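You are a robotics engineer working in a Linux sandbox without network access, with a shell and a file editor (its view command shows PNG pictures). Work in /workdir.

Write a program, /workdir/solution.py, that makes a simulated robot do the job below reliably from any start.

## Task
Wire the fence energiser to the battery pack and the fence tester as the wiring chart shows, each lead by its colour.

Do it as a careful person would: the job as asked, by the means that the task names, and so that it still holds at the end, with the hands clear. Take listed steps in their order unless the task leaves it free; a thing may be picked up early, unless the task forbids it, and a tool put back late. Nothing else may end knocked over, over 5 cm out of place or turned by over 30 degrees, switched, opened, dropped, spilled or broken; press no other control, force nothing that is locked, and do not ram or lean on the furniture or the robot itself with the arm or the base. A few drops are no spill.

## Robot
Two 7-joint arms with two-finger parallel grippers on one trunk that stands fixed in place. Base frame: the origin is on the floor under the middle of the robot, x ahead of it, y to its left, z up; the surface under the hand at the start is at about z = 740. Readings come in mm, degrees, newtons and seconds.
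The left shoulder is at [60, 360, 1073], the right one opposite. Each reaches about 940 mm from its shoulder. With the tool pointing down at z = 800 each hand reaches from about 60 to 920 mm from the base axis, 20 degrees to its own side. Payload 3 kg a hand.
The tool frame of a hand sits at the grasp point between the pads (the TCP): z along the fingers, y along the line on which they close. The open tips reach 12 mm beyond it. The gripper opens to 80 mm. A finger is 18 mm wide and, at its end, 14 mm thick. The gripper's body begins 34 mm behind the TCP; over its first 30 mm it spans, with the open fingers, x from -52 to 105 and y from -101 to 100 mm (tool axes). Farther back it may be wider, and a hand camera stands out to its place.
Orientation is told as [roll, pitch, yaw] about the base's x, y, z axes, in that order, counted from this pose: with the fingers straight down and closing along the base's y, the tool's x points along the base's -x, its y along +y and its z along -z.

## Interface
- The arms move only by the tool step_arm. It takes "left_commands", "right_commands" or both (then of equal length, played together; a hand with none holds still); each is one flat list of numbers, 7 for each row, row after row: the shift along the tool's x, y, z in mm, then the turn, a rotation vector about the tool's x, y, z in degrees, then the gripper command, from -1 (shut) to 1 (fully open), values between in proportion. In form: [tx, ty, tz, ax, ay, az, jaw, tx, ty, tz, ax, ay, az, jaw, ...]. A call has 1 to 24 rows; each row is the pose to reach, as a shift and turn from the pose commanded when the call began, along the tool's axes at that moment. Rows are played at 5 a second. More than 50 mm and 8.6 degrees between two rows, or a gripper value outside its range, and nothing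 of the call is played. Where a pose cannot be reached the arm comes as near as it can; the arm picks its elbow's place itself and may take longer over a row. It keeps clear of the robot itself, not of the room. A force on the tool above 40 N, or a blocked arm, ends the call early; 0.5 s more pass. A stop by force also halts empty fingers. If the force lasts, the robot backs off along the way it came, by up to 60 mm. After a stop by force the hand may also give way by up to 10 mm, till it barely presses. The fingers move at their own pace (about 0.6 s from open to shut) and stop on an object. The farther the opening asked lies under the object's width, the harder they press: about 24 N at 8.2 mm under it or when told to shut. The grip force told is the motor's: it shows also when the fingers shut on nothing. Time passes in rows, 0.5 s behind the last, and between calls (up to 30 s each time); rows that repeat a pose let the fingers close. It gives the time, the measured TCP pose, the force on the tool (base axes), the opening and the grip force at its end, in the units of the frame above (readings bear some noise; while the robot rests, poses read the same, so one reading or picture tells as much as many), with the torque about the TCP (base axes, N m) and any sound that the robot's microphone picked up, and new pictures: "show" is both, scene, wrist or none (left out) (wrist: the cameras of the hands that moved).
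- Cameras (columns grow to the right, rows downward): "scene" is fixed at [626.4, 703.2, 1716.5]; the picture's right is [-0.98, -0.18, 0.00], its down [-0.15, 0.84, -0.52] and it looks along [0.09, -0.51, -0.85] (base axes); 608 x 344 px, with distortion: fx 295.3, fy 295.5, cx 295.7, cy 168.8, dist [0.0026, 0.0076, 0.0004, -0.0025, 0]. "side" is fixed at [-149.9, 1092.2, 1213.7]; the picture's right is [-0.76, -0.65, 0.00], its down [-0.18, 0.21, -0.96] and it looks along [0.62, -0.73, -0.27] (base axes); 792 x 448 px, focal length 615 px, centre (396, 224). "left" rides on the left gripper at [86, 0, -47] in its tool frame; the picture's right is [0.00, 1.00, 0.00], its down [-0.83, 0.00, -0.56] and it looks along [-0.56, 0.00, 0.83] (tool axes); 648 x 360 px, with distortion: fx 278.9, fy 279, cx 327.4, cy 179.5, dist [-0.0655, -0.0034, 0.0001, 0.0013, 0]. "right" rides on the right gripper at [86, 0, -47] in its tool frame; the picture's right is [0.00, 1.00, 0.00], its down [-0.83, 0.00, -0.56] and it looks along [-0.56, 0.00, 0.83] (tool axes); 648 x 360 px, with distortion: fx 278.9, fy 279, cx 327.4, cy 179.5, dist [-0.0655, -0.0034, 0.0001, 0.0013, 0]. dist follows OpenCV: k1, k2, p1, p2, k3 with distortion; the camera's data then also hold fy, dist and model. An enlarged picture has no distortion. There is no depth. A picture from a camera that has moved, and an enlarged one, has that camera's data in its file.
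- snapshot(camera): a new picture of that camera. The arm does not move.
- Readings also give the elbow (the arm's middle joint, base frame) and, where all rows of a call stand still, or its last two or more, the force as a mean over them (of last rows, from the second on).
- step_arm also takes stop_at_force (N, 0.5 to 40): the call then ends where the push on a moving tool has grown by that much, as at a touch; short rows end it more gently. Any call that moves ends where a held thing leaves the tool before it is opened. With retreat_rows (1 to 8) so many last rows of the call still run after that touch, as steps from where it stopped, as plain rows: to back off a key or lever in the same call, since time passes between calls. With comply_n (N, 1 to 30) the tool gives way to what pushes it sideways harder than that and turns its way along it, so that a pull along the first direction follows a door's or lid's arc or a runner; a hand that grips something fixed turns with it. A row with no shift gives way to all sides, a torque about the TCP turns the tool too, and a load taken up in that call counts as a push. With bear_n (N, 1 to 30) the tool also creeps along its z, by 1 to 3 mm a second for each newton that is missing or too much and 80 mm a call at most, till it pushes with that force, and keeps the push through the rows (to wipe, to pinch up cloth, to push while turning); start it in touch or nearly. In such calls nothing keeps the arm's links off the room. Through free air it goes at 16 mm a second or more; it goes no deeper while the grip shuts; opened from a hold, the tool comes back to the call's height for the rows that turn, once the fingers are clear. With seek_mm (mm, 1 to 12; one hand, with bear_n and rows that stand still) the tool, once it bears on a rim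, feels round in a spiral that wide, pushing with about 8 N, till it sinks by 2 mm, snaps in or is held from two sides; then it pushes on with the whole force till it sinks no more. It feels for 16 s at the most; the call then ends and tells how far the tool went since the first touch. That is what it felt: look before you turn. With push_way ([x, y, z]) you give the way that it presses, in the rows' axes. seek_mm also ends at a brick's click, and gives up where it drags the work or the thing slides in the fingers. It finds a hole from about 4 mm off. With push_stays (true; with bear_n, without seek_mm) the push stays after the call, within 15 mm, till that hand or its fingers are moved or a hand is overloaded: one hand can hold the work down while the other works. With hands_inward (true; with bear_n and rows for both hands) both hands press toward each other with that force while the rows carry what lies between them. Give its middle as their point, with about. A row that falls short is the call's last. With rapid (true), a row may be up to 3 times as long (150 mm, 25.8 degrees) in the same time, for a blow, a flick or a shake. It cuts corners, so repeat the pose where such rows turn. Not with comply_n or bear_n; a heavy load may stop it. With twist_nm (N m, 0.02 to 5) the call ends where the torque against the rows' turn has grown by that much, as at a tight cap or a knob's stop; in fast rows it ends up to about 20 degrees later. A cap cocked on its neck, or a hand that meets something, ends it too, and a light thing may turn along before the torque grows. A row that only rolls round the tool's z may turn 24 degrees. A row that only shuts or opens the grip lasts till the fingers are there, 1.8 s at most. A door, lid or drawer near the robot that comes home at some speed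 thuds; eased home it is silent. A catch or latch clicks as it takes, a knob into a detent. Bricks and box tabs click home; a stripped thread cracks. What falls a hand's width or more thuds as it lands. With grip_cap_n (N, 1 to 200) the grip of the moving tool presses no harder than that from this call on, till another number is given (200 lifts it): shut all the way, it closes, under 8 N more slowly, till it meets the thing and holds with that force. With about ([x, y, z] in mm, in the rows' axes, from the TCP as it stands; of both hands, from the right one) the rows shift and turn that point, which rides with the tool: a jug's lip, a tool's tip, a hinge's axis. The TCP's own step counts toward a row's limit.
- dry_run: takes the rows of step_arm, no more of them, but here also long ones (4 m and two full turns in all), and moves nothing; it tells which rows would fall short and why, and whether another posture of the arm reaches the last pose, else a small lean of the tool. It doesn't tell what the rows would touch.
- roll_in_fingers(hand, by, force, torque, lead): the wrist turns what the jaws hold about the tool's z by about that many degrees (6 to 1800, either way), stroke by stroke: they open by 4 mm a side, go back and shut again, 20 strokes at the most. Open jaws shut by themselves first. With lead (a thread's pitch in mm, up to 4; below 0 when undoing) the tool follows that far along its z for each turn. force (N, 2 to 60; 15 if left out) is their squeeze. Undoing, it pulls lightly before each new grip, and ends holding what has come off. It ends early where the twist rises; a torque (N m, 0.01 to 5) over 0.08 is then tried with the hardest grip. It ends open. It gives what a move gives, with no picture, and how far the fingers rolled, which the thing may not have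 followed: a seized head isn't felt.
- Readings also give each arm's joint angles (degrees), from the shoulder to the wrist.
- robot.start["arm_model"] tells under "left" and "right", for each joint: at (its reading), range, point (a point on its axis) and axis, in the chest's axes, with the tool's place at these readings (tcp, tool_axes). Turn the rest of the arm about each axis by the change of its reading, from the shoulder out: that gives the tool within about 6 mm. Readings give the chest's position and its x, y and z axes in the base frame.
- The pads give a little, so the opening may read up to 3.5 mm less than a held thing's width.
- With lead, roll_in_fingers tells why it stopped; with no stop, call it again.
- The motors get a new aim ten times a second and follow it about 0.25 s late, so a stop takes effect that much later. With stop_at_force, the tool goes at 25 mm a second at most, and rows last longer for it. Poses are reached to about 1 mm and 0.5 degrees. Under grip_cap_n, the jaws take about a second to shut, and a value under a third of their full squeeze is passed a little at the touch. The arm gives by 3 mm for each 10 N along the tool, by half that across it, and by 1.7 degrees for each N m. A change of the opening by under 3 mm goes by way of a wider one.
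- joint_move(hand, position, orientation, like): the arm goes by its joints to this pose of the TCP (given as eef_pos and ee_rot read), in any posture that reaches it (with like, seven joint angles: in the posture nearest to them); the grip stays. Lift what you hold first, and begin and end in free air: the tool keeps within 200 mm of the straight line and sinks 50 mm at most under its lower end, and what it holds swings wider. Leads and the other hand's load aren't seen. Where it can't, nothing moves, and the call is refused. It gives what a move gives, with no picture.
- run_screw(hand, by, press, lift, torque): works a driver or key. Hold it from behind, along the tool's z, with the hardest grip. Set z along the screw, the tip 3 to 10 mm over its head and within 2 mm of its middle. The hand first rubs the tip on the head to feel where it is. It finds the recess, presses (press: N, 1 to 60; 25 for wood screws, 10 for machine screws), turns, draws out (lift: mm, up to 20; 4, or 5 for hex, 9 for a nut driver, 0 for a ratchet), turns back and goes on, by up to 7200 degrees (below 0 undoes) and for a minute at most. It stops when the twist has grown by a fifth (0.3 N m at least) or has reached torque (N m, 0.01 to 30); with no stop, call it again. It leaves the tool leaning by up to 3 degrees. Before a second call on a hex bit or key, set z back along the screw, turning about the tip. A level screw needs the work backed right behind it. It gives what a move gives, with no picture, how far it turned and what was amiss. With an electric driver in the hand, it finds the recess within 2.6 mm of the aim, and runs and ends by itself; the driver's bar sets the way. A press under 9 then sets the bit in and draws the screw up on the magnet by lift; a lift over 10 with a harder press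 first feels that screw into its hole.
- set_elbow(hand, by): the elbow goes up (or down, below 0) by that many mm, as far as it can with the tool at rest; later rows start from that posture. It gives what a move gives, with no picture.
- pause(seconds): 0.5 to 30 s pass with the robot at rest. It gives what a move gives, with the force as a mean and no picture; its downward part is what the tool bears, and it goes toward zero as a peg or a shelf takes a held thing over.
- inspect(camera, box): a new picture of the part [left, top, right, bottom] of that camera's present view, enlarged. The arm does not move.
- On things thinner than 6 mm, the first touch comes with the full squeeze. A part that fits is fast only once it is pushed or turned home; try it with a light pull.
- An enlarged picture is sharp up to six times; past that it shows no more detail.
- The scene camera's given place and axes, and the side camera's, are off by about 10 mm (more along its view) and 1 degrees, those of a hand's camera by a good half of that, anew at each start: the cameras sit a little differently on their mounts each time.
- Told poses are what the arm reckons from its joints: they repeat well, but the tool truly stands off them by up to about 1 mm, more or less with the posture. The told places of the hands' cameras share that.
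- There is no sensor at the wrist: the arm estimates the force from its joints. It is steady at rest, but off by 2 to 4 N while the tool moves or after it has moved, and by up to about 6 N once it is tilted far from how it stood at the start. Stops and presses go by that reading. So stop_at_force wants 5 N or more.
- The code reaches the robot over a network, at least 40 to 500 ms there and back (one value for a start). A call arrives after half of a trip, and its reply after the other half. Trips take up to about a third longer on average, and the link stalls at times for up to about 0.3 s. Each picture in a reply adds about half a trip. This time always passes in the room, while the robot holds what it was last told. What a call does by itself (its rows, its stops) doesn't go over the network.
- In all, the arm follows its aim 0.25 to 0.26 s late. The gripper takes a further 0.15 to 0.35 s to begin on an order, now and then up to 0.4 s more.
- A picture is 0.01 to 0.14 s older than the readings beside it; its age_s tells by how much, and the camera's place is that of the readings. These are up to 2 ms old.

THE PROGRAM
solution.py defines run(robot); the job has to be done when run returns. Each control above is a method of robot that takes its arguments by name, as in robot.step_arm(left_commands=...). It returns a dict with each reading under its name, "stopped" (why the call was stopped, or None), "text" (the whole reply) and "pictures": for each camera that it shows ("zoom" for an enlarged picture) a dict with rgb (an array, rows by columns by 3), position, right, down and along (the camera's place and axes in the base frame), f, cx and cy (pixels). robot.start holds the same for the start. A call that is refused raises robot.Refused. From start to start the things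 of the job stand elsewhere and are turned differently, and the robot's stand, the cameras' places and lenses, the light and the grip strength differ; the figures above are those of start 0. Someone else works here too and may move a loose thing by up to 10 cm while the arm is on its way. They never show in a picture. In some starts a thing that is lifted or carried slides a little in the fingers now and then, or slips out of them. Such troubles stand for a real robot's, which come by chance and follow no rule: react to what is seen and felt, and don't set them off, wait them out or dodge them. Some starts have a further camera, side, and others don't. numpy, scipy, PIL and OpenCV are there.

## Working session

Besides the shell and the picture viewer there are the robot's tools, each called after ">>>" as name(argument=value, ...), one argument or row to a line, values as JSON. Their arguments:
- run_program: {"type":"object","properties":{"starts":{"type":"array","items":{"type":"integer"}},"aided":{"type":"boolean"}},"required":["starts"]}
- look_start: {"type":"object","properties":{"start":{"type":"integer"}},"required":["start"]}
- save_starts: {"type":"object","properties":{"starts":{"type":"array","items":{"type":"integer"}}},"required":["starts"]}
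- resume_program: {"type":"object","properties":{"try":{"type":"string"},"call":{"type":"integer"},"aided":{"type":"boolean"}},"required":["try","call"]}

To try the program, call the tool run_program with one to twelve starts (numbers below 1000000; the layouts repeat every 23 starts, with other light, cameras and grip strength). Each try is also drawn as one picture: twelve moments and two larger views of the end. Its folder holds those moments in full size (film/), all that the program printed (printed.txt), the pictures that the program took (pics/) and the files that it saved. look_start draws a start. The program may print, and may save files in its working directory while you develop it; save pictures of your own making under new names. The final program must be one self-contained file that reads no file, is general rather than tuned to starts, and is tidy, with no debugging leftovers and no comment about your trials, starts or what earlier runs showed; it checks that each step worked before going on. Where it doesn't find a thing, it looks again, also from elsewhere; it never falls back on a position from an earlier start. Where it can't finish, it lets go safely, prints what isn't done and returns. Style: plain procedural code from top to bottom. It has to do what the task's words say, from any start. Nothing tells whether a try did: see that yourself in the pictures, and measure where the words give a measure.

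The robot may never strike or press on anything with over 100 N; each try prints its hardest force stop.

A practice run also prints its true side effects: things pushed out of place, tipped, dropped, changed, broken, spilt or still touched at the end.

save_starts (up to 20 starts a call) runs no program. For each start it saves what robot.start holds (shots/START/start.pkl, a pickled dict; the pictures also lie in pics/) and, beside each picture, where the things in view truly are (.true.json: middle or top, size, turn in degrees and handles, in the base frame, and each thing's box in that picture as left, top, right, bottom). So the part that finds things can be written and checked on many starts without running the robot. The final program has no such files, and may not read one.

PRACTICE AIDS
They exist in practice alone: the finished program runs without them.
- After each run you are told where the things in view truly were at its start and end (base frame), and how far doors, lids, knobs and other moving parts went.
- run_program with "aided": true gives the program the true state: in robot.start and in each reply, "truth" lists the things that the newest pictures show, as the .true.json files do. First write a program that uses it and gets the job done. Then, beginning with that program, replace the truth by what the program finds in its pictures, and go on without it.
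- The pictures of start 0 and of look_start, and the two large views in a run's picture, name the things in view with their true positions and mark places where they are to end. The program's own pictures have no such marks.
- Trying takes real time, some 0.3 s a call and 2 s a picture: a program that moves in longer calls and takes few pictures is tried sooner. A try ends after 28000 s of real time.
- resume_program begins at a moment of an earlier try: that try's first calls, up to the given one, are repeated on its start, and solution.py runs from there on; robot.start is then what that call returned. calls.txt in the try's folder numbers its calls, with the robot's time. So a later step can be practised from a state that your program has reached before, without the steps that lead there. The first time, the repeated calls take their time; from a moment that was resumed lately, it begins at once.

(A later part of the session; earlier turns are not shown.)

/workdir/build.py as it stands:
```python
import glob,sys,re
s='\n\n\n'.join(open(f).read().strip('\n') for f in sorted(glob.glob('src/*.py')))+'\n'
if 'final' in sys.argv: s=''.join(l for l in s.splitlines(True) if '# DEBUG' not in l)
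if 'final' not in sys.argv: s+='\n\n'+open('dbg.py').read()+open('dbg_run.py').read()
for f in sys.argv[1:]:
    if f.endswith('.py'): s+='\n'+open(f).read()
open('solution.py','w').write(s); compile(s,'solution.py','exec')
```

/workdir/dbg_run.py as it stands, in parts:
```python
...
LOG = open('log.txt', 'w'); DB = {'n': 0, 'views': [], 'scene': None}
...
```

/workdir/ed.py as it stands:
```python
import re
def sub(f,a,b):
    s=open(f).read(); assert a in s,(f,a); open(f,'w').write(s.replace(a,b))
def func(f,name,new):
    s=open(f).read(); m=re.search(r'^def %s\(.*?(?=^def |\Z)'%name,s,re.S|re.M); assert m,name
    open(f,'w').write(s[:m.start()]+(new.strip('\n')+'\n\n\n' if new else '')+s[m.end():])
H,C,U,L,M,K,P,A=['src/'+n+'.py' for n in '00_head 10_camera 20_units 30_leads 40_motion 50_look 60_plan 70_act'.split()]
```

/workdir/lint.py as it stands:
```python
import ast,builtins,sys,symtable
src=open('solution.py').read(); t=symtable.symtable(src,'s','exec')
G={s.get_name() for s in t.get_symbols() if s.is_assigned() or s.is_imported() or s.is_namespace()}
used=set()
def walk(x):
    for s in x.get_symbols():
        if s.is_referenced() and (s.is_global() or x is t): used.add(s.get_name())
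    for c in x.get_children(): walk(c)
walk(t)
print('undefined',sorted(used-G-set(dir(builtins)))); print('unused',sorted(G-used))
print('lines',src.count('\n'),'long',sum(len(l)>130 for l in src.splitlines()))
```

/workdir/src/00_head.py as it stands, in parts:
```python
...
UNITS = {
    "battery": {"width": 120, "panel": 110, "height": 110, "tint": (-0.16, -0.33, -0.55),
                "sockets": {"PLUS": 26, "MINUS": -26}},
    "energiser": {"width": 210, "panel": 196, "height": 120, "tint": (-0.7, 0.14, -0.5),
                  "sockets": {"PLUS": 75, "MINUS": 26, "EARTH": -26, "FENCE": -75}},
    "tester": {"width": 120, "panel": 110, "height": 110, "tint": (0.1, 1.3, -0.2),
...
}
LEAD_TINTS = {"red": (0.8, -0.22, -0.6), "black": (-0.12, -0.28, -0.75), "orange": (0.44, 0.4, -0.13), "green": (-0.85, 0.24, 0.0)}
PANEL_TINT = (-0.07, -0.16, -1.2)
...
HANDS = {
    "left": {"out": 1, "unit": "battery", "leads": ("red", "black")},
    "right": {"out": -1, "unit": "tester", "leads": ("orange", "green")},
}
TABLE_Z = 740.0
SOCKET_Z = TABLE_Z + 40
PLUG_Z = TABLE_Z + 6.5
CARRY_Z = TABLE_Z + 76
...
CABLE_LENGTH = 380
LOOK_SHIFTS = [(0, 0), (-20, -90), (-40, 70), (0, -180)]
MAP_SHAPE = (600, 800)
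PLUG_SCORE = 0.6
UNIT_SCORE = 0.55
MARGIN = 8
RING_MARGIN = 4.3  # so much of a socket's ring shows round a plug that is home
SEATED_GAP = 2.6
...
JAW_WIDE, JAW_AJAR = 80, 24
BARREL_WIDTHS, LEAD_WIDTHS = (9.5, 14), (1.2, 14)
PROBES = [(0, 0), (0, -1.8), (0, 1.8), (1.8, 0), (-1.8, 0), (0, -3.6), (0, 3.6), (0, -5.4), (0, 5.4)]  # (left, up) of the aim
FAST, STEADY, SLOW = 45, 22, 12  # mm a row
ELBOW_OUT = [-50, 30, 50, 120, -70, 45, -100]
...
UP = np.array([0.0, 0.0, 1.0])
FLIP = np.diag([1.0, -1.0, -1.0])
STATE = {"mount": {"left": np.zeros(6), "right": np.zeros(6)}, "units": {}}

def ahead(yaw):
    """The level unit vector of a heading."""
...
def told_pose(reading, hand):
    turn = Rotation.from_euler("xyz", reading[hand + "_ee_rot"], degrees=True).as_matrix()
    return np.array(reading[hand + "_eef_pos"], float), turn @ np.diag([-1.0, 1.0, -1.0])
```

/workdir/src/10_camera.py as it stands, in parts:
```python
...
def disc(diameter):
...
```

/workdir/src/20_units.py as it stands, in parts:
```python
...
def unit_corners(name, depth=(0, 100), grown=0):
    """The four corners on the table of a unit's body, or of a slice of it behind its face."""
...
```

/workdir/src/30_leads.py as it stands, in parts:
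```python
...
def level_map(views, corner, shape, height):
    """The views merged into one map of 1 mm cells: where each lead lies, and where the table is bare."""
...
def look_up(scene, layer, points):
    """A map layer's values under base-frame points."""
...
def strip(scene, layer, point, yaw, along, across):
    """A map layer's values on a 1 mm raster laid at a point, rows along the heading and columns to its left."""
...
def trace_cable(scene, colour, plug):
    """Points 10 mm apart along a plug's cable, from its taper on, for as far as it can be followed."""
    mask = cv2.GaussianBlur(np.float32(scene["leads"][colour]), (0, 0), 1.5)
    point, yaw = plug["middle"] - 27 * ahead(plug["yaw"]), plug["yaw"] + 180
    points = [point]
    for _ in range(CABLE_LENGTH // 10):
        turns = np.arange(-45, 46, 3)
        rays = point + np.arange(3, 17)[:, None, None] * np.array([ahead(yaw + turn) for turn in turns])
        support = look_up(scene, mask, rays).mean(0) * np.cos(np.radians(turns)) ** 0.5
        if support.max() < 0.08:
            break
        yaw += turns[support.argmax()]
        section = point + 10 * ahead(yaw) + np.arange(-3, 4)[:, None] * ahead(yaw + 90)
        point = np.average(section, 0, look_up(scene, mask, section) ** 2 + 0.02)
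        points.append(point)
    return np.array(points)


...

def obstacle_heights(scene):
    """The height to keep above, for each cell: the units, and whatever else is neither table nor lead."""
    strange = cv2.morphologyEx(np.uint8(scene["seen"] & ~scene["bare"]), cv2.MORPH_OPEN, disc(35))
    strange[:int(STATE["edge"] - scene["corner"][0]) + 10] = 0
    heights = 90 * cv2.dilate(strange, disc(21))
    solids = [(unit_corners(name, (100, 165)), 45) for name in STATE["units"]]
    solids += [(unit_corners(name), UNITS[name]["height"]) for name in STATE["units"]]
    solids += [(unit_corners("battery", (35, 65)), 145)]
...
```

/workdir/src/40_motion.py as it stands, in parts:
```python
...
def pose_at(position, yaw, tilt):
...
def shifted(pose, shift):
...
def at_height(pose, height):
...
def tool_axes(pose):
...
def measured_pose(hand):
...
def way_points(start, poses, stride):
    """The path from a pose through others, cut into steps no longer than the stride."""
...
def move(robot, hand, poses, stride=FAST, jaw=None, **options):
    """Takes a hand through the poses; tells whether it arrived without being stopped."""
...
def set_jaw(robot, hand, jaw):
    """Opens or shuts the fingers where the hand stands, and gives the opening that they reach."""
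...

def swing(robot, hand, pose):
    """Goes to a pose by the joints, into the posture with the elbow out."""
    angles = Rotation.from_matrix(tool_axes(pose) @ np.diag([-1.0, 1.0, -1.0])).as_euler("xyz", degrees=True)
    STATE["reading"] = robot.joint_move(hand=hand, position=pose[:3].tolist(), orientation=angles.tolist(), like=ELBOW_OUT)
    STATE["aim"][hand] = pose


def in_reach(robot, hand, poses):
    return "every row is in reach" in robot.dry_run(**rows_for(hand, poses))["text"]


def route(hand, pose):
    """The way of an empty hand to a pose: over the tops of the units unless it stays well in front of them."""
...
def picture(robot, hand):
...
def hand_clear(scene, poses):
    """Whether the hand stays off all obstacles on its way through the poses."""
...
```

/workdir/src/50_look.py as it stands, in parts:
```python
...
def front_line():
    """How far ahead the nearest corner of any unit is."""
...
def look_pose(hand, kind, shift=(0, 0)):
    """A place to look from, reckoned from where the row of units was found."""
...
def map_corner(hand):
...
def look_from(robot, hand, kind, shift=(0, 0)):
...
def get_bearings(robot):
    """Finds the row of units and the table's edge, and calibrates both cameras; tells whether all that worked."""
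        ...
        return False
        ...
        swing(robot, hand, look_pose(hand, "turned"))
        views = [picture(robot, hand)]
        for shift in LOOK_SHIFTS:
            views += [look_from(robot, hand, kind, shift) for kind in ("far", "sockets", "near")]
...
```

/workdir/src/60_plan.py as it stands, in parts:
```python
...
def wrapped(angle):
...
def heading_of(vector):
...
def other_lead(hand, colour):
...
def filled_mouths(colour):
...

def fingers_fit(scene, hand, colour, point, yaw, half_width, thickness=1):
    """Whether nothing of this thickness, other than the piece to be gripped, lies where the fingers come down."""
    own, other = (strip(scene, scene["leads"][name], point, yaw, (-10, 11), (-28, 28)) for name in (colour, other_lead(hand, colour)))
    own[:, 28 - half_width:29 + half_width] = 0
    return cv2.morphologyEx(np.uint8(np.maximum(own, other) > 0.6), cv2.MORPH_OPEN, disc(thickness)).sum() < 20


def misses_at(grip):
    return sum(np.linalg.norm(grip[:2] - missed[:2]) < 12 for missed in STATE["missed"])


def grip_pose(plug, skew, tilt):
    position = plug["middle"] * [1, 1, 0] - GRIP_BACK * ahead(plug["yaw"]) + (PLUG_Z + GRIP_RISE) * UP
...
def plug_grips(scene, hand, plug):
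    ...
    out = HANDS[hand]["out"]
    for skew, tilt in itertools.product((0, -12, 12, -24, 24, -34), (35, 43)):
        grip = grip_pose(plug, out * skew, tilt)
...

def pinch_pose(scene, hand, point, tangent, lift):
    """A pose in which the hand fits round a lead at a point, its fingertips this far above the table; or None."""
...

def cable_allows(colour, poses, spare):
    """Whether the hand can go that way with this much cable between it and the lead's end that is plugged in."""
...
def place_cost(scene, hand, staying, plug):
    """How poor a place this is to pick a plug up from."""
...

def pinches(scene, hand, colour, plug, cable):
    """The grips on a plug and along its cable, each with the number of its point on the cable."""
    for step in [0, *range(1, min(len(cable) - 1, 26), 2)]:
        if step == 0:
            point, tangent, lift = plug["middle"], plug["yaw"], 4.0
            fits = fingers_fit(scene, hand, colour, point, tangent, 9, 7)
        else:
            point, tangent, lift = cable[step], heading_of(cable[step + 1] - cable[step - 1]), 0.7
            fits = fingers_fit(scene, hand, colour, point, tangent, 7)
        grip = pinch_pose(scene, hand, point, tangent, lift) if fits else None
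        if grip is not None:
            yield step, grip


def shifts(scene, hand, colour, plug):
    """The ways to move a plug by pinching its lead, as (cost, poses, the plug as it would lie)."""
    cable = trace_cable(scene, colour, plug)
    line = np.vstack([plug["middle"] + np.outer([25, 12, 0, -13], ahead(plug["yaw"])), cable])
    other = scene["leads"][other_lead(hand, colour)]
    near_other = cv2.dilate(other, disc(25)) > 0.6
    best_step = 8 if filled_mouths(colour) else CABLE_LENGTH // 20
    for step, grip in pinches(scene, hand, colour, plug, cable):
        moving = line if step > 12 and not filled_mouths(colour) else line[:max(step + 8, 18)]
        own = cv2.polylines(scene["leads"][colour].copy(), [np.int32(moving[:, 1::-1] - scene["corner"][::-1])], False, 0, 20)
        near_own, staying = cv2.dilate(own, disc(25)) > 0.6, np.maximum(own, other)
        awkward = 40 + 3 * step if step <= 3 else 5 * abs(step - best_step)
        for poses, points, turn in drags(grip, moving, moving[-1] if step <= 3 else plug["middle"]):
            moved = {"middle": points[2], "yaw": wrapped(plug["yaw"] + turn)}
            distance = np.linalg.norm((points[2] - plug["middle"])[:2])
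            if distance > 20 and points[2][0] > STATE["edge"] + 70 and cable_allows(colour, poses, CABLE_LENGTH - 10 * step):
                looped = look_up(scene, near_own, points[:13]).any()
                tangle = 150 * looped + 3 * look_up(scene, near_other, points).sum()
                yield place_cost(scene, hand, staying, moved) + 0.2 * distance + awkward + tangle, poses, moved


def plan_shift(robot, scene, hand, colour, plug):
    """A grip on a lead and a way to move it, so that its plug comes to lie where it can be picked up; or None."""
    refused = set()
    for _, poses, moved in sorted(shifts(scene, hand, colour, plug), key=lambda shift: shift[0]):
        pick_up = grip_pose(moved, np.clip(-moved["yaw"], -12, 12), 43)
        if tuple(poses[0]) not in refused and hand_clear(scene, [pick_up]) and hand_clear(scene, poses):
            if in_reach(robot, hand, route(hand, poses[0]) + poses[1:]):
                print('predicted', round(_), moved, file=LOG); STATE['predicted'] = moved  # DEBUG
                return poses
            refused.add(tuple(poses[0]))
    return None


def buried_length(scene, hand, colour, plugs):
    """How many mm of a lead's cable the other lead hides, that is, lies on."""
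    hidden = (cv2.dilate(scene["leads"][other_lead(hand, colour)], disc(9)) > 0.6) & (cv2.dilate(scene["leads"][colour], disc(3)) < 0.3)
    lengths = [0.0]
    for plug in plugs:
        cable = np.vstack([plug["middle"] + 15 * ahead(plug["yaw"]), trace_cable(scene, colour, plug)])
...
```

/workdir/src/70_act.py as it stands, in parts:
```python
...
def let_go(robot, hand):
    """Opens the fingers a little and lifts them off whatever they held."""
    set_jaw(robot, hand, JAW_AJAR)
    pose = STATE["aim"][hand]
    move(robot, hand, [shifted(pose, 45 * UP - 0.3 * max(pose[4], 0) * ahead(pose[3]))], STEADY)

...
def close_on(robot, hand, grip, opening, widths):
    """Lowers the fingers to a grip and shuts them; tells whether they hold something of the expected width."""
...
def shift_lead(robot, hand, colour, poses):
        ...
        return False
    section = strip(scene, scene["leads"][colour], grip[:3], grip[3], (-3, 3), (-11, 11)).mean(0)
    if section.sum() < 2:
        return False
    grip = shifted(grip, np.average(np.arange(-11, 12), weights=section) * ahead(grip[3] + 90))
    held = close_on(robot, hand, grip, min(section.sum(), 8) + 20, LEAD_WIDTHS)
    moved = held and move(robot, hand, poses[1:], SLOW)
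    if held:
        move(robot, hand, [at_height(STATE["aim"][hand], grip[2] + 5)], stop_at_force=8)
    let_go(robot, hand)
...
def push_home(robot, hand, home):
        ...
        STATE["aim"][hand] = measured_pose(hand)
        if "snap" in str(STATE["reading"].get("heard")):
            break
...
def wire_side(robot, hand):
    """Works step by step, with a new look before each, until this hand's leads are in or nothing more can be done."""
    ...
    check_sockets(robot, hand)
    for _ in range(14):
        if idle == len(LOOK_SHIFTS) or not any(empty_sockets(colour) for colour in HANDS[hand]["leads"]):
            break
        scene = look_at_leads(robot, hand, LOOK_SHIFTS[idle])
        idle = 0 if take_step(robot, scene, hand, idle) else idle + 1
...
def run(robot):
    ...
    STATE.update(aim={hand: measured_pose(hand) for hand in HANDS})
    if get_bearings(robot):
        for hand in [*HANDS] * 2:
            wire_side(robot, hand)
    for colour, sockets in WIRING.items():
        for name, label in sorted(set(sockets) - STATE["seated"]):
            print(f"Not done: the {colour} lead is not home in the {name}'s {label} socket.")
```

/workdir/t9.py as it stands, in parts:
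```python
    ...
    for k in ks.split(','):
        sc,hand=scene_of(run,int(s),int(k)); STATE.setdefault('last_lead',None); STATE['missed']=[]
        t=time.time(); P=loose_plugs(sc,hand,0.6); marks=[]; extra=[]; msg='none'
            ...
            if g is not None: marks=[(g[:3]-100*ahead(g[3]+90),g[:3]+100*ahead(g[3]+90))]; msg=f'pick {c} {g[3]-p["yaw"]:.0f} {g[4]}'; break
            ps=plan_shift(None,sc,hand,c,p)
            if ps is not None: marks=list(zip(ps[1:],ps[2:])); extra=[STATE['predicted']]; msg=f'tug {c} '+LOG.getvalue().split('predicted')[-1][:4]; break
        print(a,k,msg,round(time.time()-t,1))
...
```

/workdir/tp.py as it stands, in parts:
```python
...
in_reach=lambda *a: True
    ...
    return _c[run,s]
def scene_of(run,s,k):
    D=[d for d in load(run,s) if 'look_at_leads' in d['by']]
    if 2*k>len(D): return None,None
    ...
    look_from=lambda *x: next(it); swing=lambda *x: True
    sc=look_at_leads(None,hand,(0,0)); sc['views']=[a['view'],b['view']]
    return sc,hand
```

```bash
cd /workdir && cat > e1.py <<'E'
from ed import *
sub(H,"MARGIN = 8\n","MARGINS = [8, 5, 3, 3]  # room to leave round obstacles, for each of those looks\n")
func(L,'obstacle_heights','''
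def fill_outline(scene, layer, outline, value):
    cv2.fillConvexPoly(layer, np.int32(outline[:, 1::-1] - scene["corner"][::-1]), value)


def obstacle_heights(scene, margin):
    """The height to keep above, for each cell: the units, the plugs in them, and whatever is neither table nor lead."""
    strange = cv2.morphologyEx(np.uint8(scene["seen"] & ~scene["bare"]), cv2.MORPH_OPEN, disc(35))
    strange[:int(STATE["edge"] - scene["corner"][0]) + 10] = 0
    solids, plugs = 90 * cv2.dilate(strange, disc(21)), np.zeros_like(strange)
    for name in STATE["units"]:
        fill_outline(scene, solids, unit_corners(name, BATTEN_DEPTHS), BATTEN_HEIGHT)
        fill_outline(scene, solids, unit_corners(name), UNITS[name]["height"])
    fill_outline(scene, solids, unit_corners("battery", HANDLE_DEPTHS), HANDLE_HEIGHT)
    for mouth, yaw in map(socket_pose, STATE["plugged"]):
        outline = mouth + np.array([(0, -10), (0, 10), (-43, 10), (-43, -10)]) @ [ahead(yaw), ahead(yaw + 90)]
        fill_outline(scene, plugs, outline, SOCKET_Z + 7.5 - TABLE_Z)
    solids = cv2.dilate(solids, disc(2 * margin + 1))
    return TABLE_Z + np.maximum(plugs, (solids + margin) * (solids > 0)) - 1
''')
sub(H,"LEAD_TINTS =","BATTEN_DEPTHS, BATTEN_HEIGHT = (100, 165), 45  # depths are counted back from a unit's face\nHANDLE_DEPTHS, HANDLE_HEIGHT = (35, 65), 145\nLEAD_TINTS =")
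sub(L,'''    mask = cv2.GaussianBlur(np.float32(scene["leads"][colour]), (0, 0), 1.5)
''','''    covered = 0.15 * np.max(list(scene["leads"].values()), 0)
    mask = cv2.GaussianBlur(np.float32(np.maximum(scene["leads"][colour], covered)), (0, 0), 1.5)
''')
sub(L,"from its taper on, for as far as it can be followed.","from its taper on and under other leads, as far as it can be followed.")
func(K,'look_at_leads','''
def look_at_leads(robot, hand, idle):
    """A map of this hand's side of the table with its obstacles, from a new place after each look that led to nothing."""
    shift = LOOK_SHIFTS[idle]
    views = [look_from(robot, hand, "near", shift)]
    swing(robot, hand, look_pose(hand, "near", shift))
    views.append(look_from(robot, hand, "far", shift))
    scene = level_map(views, map_corner(hand), MAP_SHAPE, PLUG_Z - 1)
    scene.update(idle=idle, heights=obstacle_heights(scene, MARGINS[idle]))
    scene["on_table"] = cv2.erode(np.float32(scene["heights"]), disc(15 + 2 * MARGINS[idle])) < TABLE_Z + 80
    scene["on_table"][:int(STATE["edge"] - scene["corner"][0]) - 10] = False
    return scene
''')
sub(A,"look_at_leads(robot, hand, LOOK_SHIFTS[idle])","look_at_leads(robot, hand, idle)")
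func(P,'pinch_pose','''
def pinch_pose(scene, hand, point, tangent, lift, skews):
    """A pose in which the hand fits round a lead at a point, its fingertips this far above the table; or None."""
    out = HANDS[hand]["out"]
    yaw = out * ((out * tangent + 35) % 180 - 35)
    for skew, tilt in itertools.product(skews, (0, -15, 15, 30, 43)):
        height = TABLE_Z + lift + 12 * math.cos(math.radians(tilt)) + 9 * abs(math.sin(math.radians(tilt)))
        grip = pose_at(point * [1, 1, 0] + height * UP, yaw + skew, tilt)
        if point[0] > STATE["edge"] + 5 and not misses_at(grip) and hand_clear(scene, [at_height(grip, CARRY_Z), grip]):
            return grip
    return None
''')
func(P,'pinches','''
def pinches(scene, hand, colour, plug, cable):
    """The grips on a plug and along its cable, each with the number of its point on the cable.

    After two looks that led to nothing, the fingers may also come down among other cables.
    """
    for step in [0, *range(1, min(len(cable) - 1, 26), 2)]:
        if step == 0:
            point, tangent, lift, skews = plug["middle"], plug["yaw"], 4.0, PINCH_SKEWS + (45, -45)
            fits = fingers_fit(scene, hand, colour, point, tangent, 9, 9)
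        else:
            point, tangent, lift, skews = cable[step], heading_of(cable[step + 1] - cable[step - 1]), 0.7, PINCH_SKEWS
            fits = fingers_fit(scene, hand, colour, point, tangent, 7)
        grip = pinch_pose(scene, hand, point, tangent, lift, skews) if fits or scene["idle"] > 1 else None
        if grip is not None:
            yield step, grip
''')
sub(H,"PROBES =","PINCH_SKEWS = (0, 15, -15, 30, -30)\nGRIP_SKEWS, GRIP_TILTS = (0, -12, 12, -24, 24, -34), (35, 43)\nPROBES =")
sub(P,"itertools.product((0, -12, 12, -24, 24, -34), (35, 43))","itertools.product(GRIP_SKEWS, GRIP_TILTS)")
sub(P,'''        pick_up = grip_pose(moved, np.clip(-moved["yaw"], -12, 12), 43)
        if tuple(poses[0]) not in refused and hand_clear(scene, [pick_up]) and hand_clear(scene, poses):
''','''        pick_ups = [grip_pose(moved, np.clip(-moved["yaw"], -12, 12), tilt) for tilt in GRIP_TILTS]
        if tuple(poses[0]) not in refused and any(hand_clear(scene, [grip]) for grip in pick_ups) and hand_clear(scene, poses):
''')
sub(H,"(9.5, 14), (1.2, 14)","(9.5, 14), (1.2, 36)")
sub(A,'''    section = strip(scene, scene["leads"][colour], grip[:3], grip[3], (-3, 3), (-11, 11)).mean(0)
    if section.sum() < 2:
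        return False
    grip = shifted(grip, np.average(np.arange(-11, 12), weights=section) * ahead(grip[3] + 90))
    held = close_on(robot, hand, grip, min(section.sum(), 8) + 20, LEAD_WIDTHS)
    moved = held and move(robot, hand, poses[1:], SLOW)
''','''    section = strip(scene, scene["leads"][colour], grip[:3], grip[3], (-3, 3), (-11, 11)).mean(0)
    if section.sum() < 2:
        return False
    grip = shifted(grip, np.average(np.arange(-11, 12), weights=section) * ahead(grip[3] + 90))
    breadth = strip(scene, scene["leads"][colour], grip[:3], grip[3], (-9, 9), (-15, 15)).max(0).sum()
    held = close_on(robot, hand, grip, max(breadth + 13, JAW_AJAR), LEAD_WIDTHS)
    moved = held and move(robot, hand, poses[1:], SLOW, stop_at_force=12)
''')
sub(A,'''    set_jaw(robot, hand, JAW_AJAR)
    pose = STATE["aim"][hand]
''','''    set_jaw(robot, hand, np.clip(STATE["reading"][hand + "_width"] + 6, JAW_AJAR, JAW_WIDE))
    pose = STATE["aim"][hand]
''')
sub(A,'''if "snap" in str(STATE["reading"].get("heard")):''','''if "snap" in str(STATE["reading"].get("heard")) or STATE["reading"]["stopped"]:''')
func(M,'swing','''
def swing(robot, hand, pose):
    """Goes to a pose by the joints, into the posture with the elbow out; the hand stays where it is if that is refused."""
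    angles = Rotation.from_matrix(tool_axes(pose) @ TOOL_DOWN).as_euler("xyz", degrees=True).tolist()
    try:
        STATE["reading"] = robot.joint_move(hand=hand, position=pose[:3].tolist(), orientation=angles, like=ELBOW_OUT)
    except robot.Refused:
        return
    STATE["aim"][hand] = measured_pose(hand) if STATE["reading"]["stopped"] else pose
''')
sub(H,"turn @ np.diag([-1.0, 1.0, -1.0])","turn @ TOOL_DOWN")
sub(H,"STATE = {","TOOL_DOWN = np.diag([-1.0, 1.0, -1.0])\nSTATE = {")
sub(K,"        views = [picture(robot, hand)]\n        for shift in LOOK","        views = [look_from(robot, hand, \"turned\")]\n        for shift in LOOK")
sub('tp.py',"def scene_of(run,s,k):","def scene_of(run,s,k,idle=0):")
sub('tp.py',"look_at_leads(None,hand,(0,0))","look_at_leads(None,hand,idle)")
sub('t9.py',"scene_of(run,int(s),int(k))","scene_of(run,int(s),int(k.split('/')[0]),int((k+'/0').split('/')[1]))")
E
python e1.py; python t9.py 013:123:5,6/1,7/2,8/3 013:129:8,11,12/1,13/2; grep -E "MAP|FAIL" runs/013_start13[246]/log.txt | grep -B1 FAIL | cut -c1-150
```

```text
013:123:5,6/1,7/2,8/3 5 none 0.5
013:123:5,6/1,7/2,8/3 6/1 tug black  110 0.5
013:123:5,6/1,7/2,8/3 7/2 tug black  68  1.2
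013:123:5,6/1,7/2,8/3 8/3 tug black  28  0.9
013:129:8,11,12/1,13/2 8 pick black -34 35.0 0.5
013:129:8,11,12/1,13/2 11 tug black  517 0.5
013:129:8,11,12/1,13/2 12/1 none 0.5
013:129:8,11,12/1,13/2 13/2 tug black  219 0.5
runs/013_start132/log.txt: 454.4 MAP 9 right green [ 723.3 -103.6] -52 0.78 | green [ 712.4 -138.5] -35 0.84
runs/013_start132/log.txt: 468.4   TUGFAIL
--
runs/013_start132/log.txt: 518.9 MAP 11 right green [698.  -84.9] -36 0.83 | green [ 713.1 -137.9] -35 0.84
runs/013_start132/log.txt: 533.8   PICKFAIL None
--
runs/013_start132/log.txt: 643.0 MAP 14 right green [ 676.  -107.7] -36 0.87
runs/013_start132/log.txt: 682.4   SNAPFAIL 0.5
--
runs/013_start134/log.txt: 248.3 MAP 5 left black [648.4 404. ] 60 0.79
runs/013_start134/log.txt: 263.4   PICKFAIL None
runs/013_start134/log.txt: 277.9 MAP 6 left black [647.3 402.6] 61 0.77
runs/013_start134/log.txt: 292.8   PICKFAIL None
--
runs/013_start136/log.txt: 556.9 MAP 12 right orange [ 675.6 -209.7] -48 0.84
runs/013_start136/log.txt: 571.2   PICKFAIL None
runs/013_start136/log.txt: 584.5 MAP 13 right orange [ 675.  -209.2] -47 0.84
runs/013_start136/log.txt: 599.3   PICKFAIL None
```

View /workdir/v/a.png

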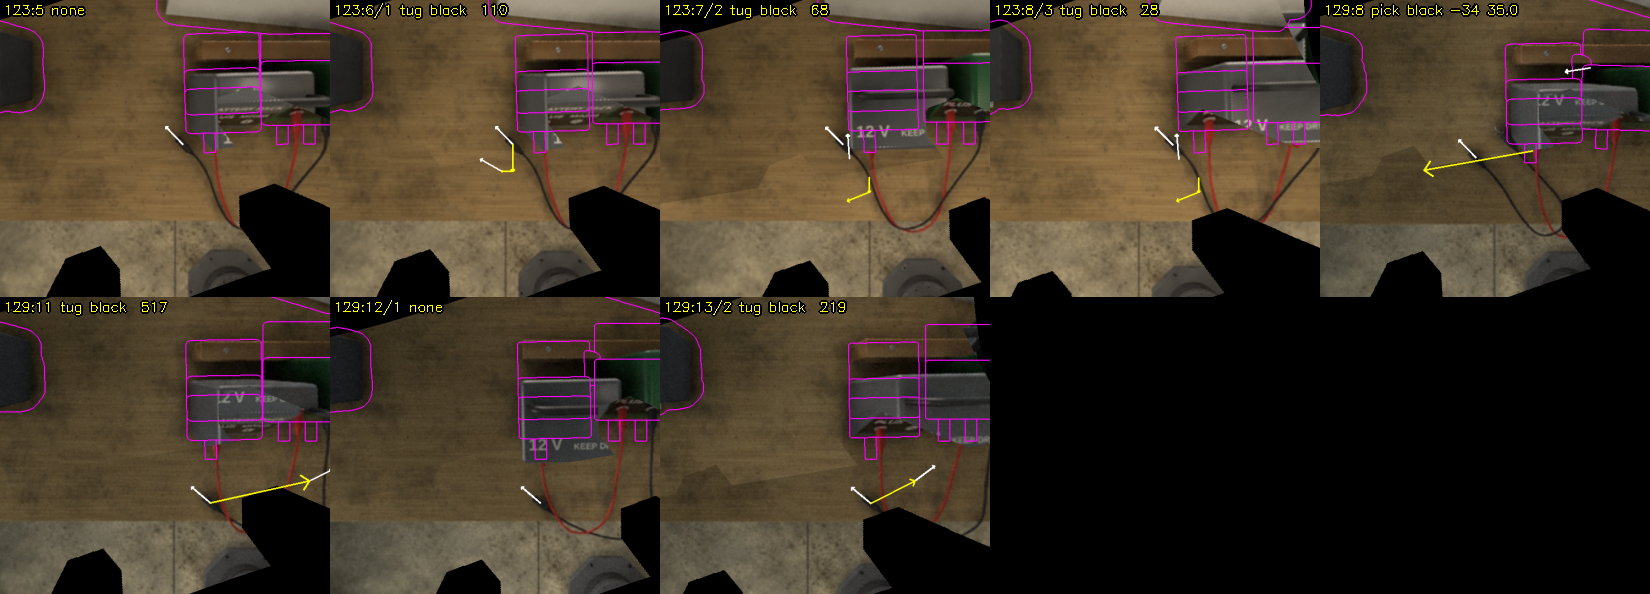

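```bash
cd /workdir && grep -h "^predicted" runs/01[23]*/log.txt | awk '{print $2}' | sort -n | tr '\n' ' '; cat > e2.py <<'E'
from ed import *
func(P,'fingers_fit','''
def fingers_fit(scene, hand, colour, point, yaw, half_width, thickness=1):
    """Whether nothing of this thickness, other than the piece to be gripped, lies where the fingers come down.

    After two looks that led to nothing, the fingers may try their way in among other cables.
    """
    own, other = (strip(scene, scene["leads"][name], point, yaw, (-10, 11), (-28, 28))
                  for name in (colour, other_lead(hand, colour)))
    own[:, 28 - half_width:29 + half_width] = 0
    in_the_way = cv2.morphologyEx(np.uint8(np.maximum(own, other) > 0.6), cv2.MORPH_OPEN, disc(thickness))
    return in_the_way.sum() < 20 or scene["idle"] > 1
''')
func(P,'pinch_pose','''
def pinch_poses(scene, hand, point, tangent, lift, skews):
    """The poses in which the hand fits round a lead at a point, its fingertips this far above the table."""
    out = HANDS[hand]["out"]
    yaw = out * ((out * tangent + 35) % 180 - 35)
    for skew, tilt in itertools.product(skews, PINCH_TILTS):
        height = TABLE_Z + lift + 12 * math.cos(math.radians(tilt)) + 9 * abs(math.sin(math.radians(tilt)))
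        grip = pose_at(point * [1, 1, 0] + height * UP, yaw + skew, tilt)
        if hand_clear(scene, [grip, at_height(grip, CARRY_Z)]):
            yield grip
''')
sub(H,"PINCH_SKEWS = (0, 15, -15, 30, -30)","PINCH_SKEWS, PINCH_TILTS = (0, 15, -15, 30, -30), (0, -15, 15, 30, 43)")
func(P,'drags','''
def drags(pinched, points, axle):
    """Paths along which to move a pinched piece of lead, each with where its points then lie and how far it has turned.

    The piece is stiff, so it follows the hand as a trailer does, with its axle at the given point.
    """
    first_bar = (axle - pinched) * [1, 1, 0]
    for x, left in itertools.product(STATE["edge"] + np.arange(-70, 200, 18), range(-180, 181, 20)):
        back = min(max(x, front_line() - 115) - pinched[0], 0)
        path = np.array([[0, 0, 0], [back, 0, 0], [x - pinched[0], left, 0]])
        rear, pushed = first_bar, 0
        for place in way_points(path[0], path[1:], 20):
            bar = rear - place
            slack = np.linalg.norm(first_bar) - np.linalg.norm(bar)
            rear, pushed = rear + bar * slack / np.linalg.norm(bar), pushed + max(slack, 0)
        turn = wrapped(heading_of(bar) - heading_of(first_bar))
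        if pushed < 50:
            yield path, pinched + path[-1] + (points - pinched) @ [ahead(turn), ahead(turn + 90), UP], turn
''')
func(P,'cable_allows','''
def cable_allows(colour, start, end, spare):
    """Whether the hand can go from one place to another with this much cable between it and a plugged-in end."""
    for mouth in filled_mouths(colour):
        if end[0] < STATE["edge"] - 10 or np.linalg.norm(end - mouth) > max(0.85 * spare, np.linalg.norm(start - mouth)):
            return False
    return True
''')
func(P,'pinches','''
def pinches(scene, hand, colour, plug, cable):
    """The places to pinch a plug or its cable, as (cm from the plug, point, the grips that fit there)."""
    for step in [0, *range(1, min(len(cable) - 1, 26), 2)]:
        if step == 0:
            point, tangent, lift, skews = plug["middle"], plug["yaw"], 4.0, PINCH_SKEWS + (45, -45)
            fits = fingers_fit(scene, hand, colour, point, tangent, 9, 9)
        else:
            point, tangent, lift, skews = cable[step], heading_of(cable[step + 1] - cable[step - 1]), 0.7, PINCH_SKEWS
            fits = fingers_fit(scene, hand, colour, point, tangent, 7)
        if fits and point[0] > STATE["edge"] + 5 and not misses_at(point):
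            yield step, point, list(pinch_poses(scene, hand, point, tangent, lift, skews))
''')
func(P,'shifts','''
def shifts(scene, hand, colour, plug):
    """The ways to move a plug by pinching its lead, as (cost, grips, path, the plug as it would lie)."""
    cable = trace_cable(scene, colour, plug)
    line = np.vstack([plug["middle"] + np.outer([25, 12, 0, -13], ahead(plug["yaw"])), cable])
    other = scene["leads"][other_lead(hand, colour)]
    near_other = cv2.dilate(other, disc(25)) > 0.6
    best_step = 8 if filled_mouths(colour) else CABLE_LENGTH // 20
    for step, pinched, grips in pinches(scene, hand, colour, plug, cable):
        moving = line if step > 12 and not filled_mouths(colour) else line[:max(step + 8, 18)]
        own = cv2.polylines(scene["leads"][colour].copy(), [cells_of(scene, moving)], False, 0, 20)
        near_own, staying = cv2.dilate(own, disc(25)) > 0.6, np.maximum(own, other)
        awkward = 40 + 3 * step if step <= 3 else 5 * abs(step - best_step)
        for path, points, turn in drags(pinched, moving, moving[-1] if step <= 3 else plug["middle"]):
            moved = {"middle": points[2], "yaw": wrapped(plug["yaw"] + turn)}
            distance = np.linalg.norm(moved["middle"] - plug["middle"])
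            slack = cable_allows(colour, pinched, pinched + path[-1], CABLE_LENGTH - 10 * step)
            if grips and slack and distance > 20 and moved["middle"][0] > STATE["edge"] + 70:
                looped = look_up(scene, near_own, points[:13]).any()
                tangle = 150 * looped + 3 * look_up(scene, near_other, points).sum()
                yield place_cost(scene, hand, staying, moved) + 0.2 * distance + awkward + tangle, grips, path, moved
''')
func(P,'plan_shift','''
def plan_shift(robot, scene, hand, colour, plug):
    """The poses that pinch a lead and move it, so that its plug comes to lie where it can be picked up; or None."""
    refused = set()
    for cost, grips, path, moved in sorted(shifts(scene, hand, colour, plug), key=lambda shift: shift[0]):
        if cost > SHIFT_COSTS[scene["idle"]] or len(refused) > 40:
            break
        if not any(hand_clear(scene, [grip_pose(moved, np.clip(-moved["yaw"], -12, 12), tilt)]) for tilt in GRIP_TILTS):
            continue
        for grip in grips:
            poses = [grip] + [shifted(grip, place + 16 * UP) for place in path]
            if tuple(grip) not in refused and hand_clear(scene, poses[::-1]):
                if in_reach(robot, hand, route(hand, grip) + poses[1:]):
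                    print('predicted', round(cost), moved, file=LOG); STATE['predicted'] = moved  # DEBUG
                    return poses
                refused.add(tuple(grip))
    return None
''')
func(L,'fill_outline','''
def cells_of(scene, points):
    """A map's (column, row) pairs under base-frame points, to draw with."""
    return np.int32(points[:, 1::-1] - scene["corner"][::-1])
''')
s=open(L).read()
import re
s=re.sub(r'fill_outline\(scene, (\w+), (unit_corners\(.*?\)|outline), ',r'cv2.fillConvexPoly(\1, cells_of(scene, \2), ',s); open(L,'w').write(s)
sub(H,'''LOOK_SHIFTS = [(0, 0), (-20, -90), (-40, 70), (0, -180)]
''','''# After each look that leads to nothing the hand looks from elsewhere, goes nearer to obstacles and takes poorer moves.
LOOK_SHIFTS = [(0, 0), (-20, -90), (-40, 70), (0, -180)]
MARGINS = [8, 5, 3, 3]
SHIFT_COSTS = [220, 260, 320, 600]
''')
sub(H,"MARGINS = [8, 5, 3, 3]  # room to leave round obstacles, for each of those looks\n","")
sub('t9.py',"[-1][:4]","[-1][:4]+' %.0f %.0f'%tuple(ps[0][3:5])")
E
python e2.py; python t9.py 013:123:5,6/1,7/2 013:129:11,12/1,13/2 013:132:9,11 013:134:5 013:136:12
```

```text
{'middle': {'middle': {'middle': {'middle': {'middle': {'middle': {'middle': {'middle': {'middle': {'middle': {'middle': {'middle': {'middle': {'middle': {'middle': {'middle': {'middle': {'middle': {'middle': {'middle': {'middle': {'middle': {'middle': {'middle': {'middle': {'middle': {'middle': {'middle': {'middle': {'middle': {'middle': {'middle': {'middle': {'middle': {'middle': {'middle': {'middle': {'middle': {'middle': {'middle': {'middle': {'middle': {'middle': {'middle': {'middle': {'middle': {'middle': {'middle': {'middle': {'middle': {'middle': {'middle': {'middle': {'middle': {'middle': {'middle': {'middle': {'middle': {'middle':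 {'middle': {'middle': {'middle': {'middle': {'middle': {'middle': {'middle': {'middle': {'middle': {'middle': {'middle': {'middle': {'middle': {'middle': {'middle': {'middle': {'middle': {'middle': {'middle': {'middle': {'middle': {'middle': {'middle': {'middle': {'middle': 23 24 30 30 33 35 37 37 37 38 41 43 44 44 45 47 47 48 50 50 57 61 62 65 68 71 74 75 85 85 86 99 102 103 107 112 113 114 151 165 217 013:123:5,6/1,7/2 5 none 0.6
013:123:5,6/1,7/2 6/1 tug black  110 0 43 0.6
013:123:5,6/1,7/2 7/2 tug black  68  23 30 1.3
013:129:11,12/1,13/2 11 tug black  82  20 30 0.5
013:129:11,12/1,13/2 12/1 tug black  100 35 43 0.5
013:129:11,12/1,13/2 13/2 pick black 0 35.0 0.4
013:132:9,11 9 tug green  98  -32 0 1.2
013:132:9,11 11 tug green  215 -54 15 0.6
013:134:5 5 pick black -24 35.0 0.3
013:136:12 12 pick orange 24 35.0 0.4
```

View /workdir/v/a.png

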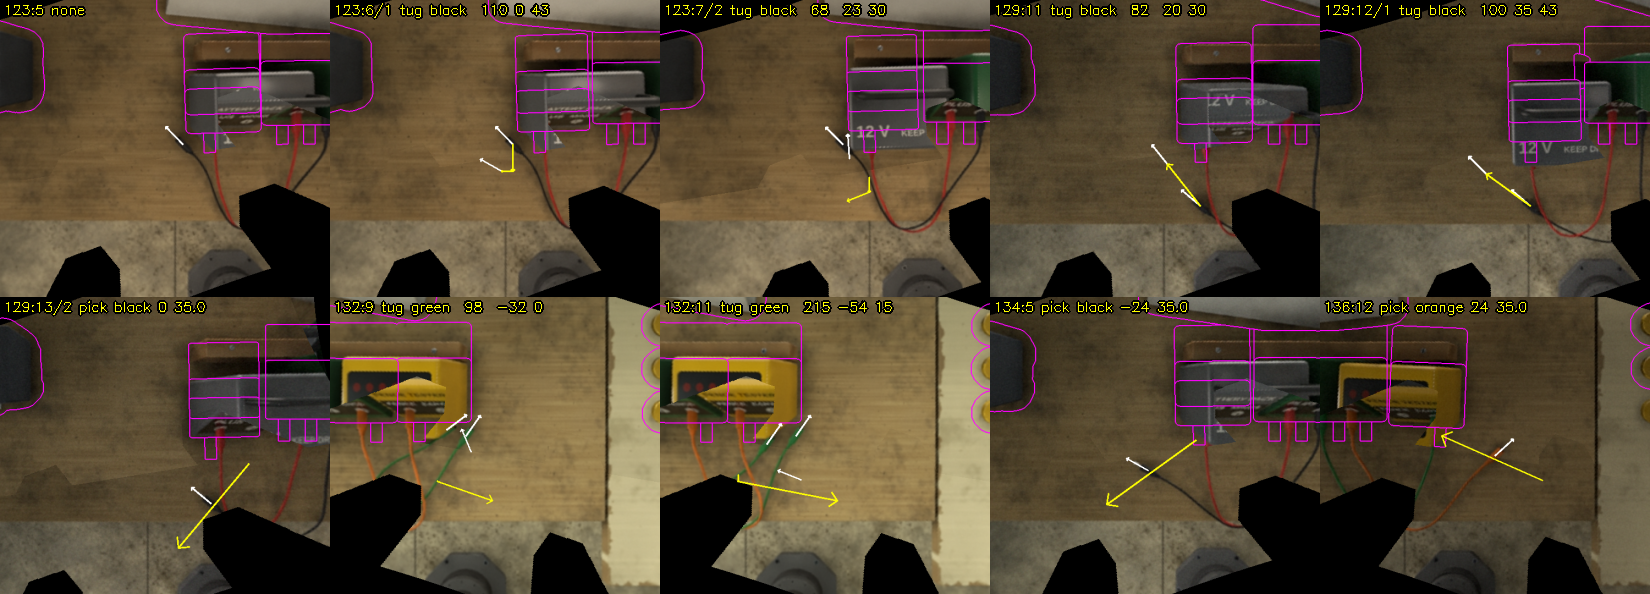

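```bash
cd /workdir && cat > e3.py <<'E'
from ed import *
sub(A,"for _ in range(14):","for _ in range(MOST_LOOKS):")
sub(H,"MAP_SHAPE =","MOST_LOOKS = 22\nMAP_SHAPE =")
sub(A,'''    if get_bearings(robot):
        for hand in [*HANDS] * 2:
            wire_side(robot, hand)
''','''    try:
        if get_bearings(robot):
            for hand in [*HANDS] * 2:
                wire_side(robot, hand)
        else:
            print("The units could not be located.")
    except robot.Refused as refusal:
        print(f"The robot refused a move: {refusal}")
        for hand in HANDS:
            let_go(robot, hand)
''')
E
python e3.py; python build.py; python lint.py; python -c "
for s in (23*9+8,23*9+14,23*9+17,23*9+19,23*9+21,23*9+4,23*9+7,23*9+16): print(s,end=' ')"
```

```text
undefined []
unused ['time']
lines 1190 long 13
215 221 224 226 228 211 214 223 
```

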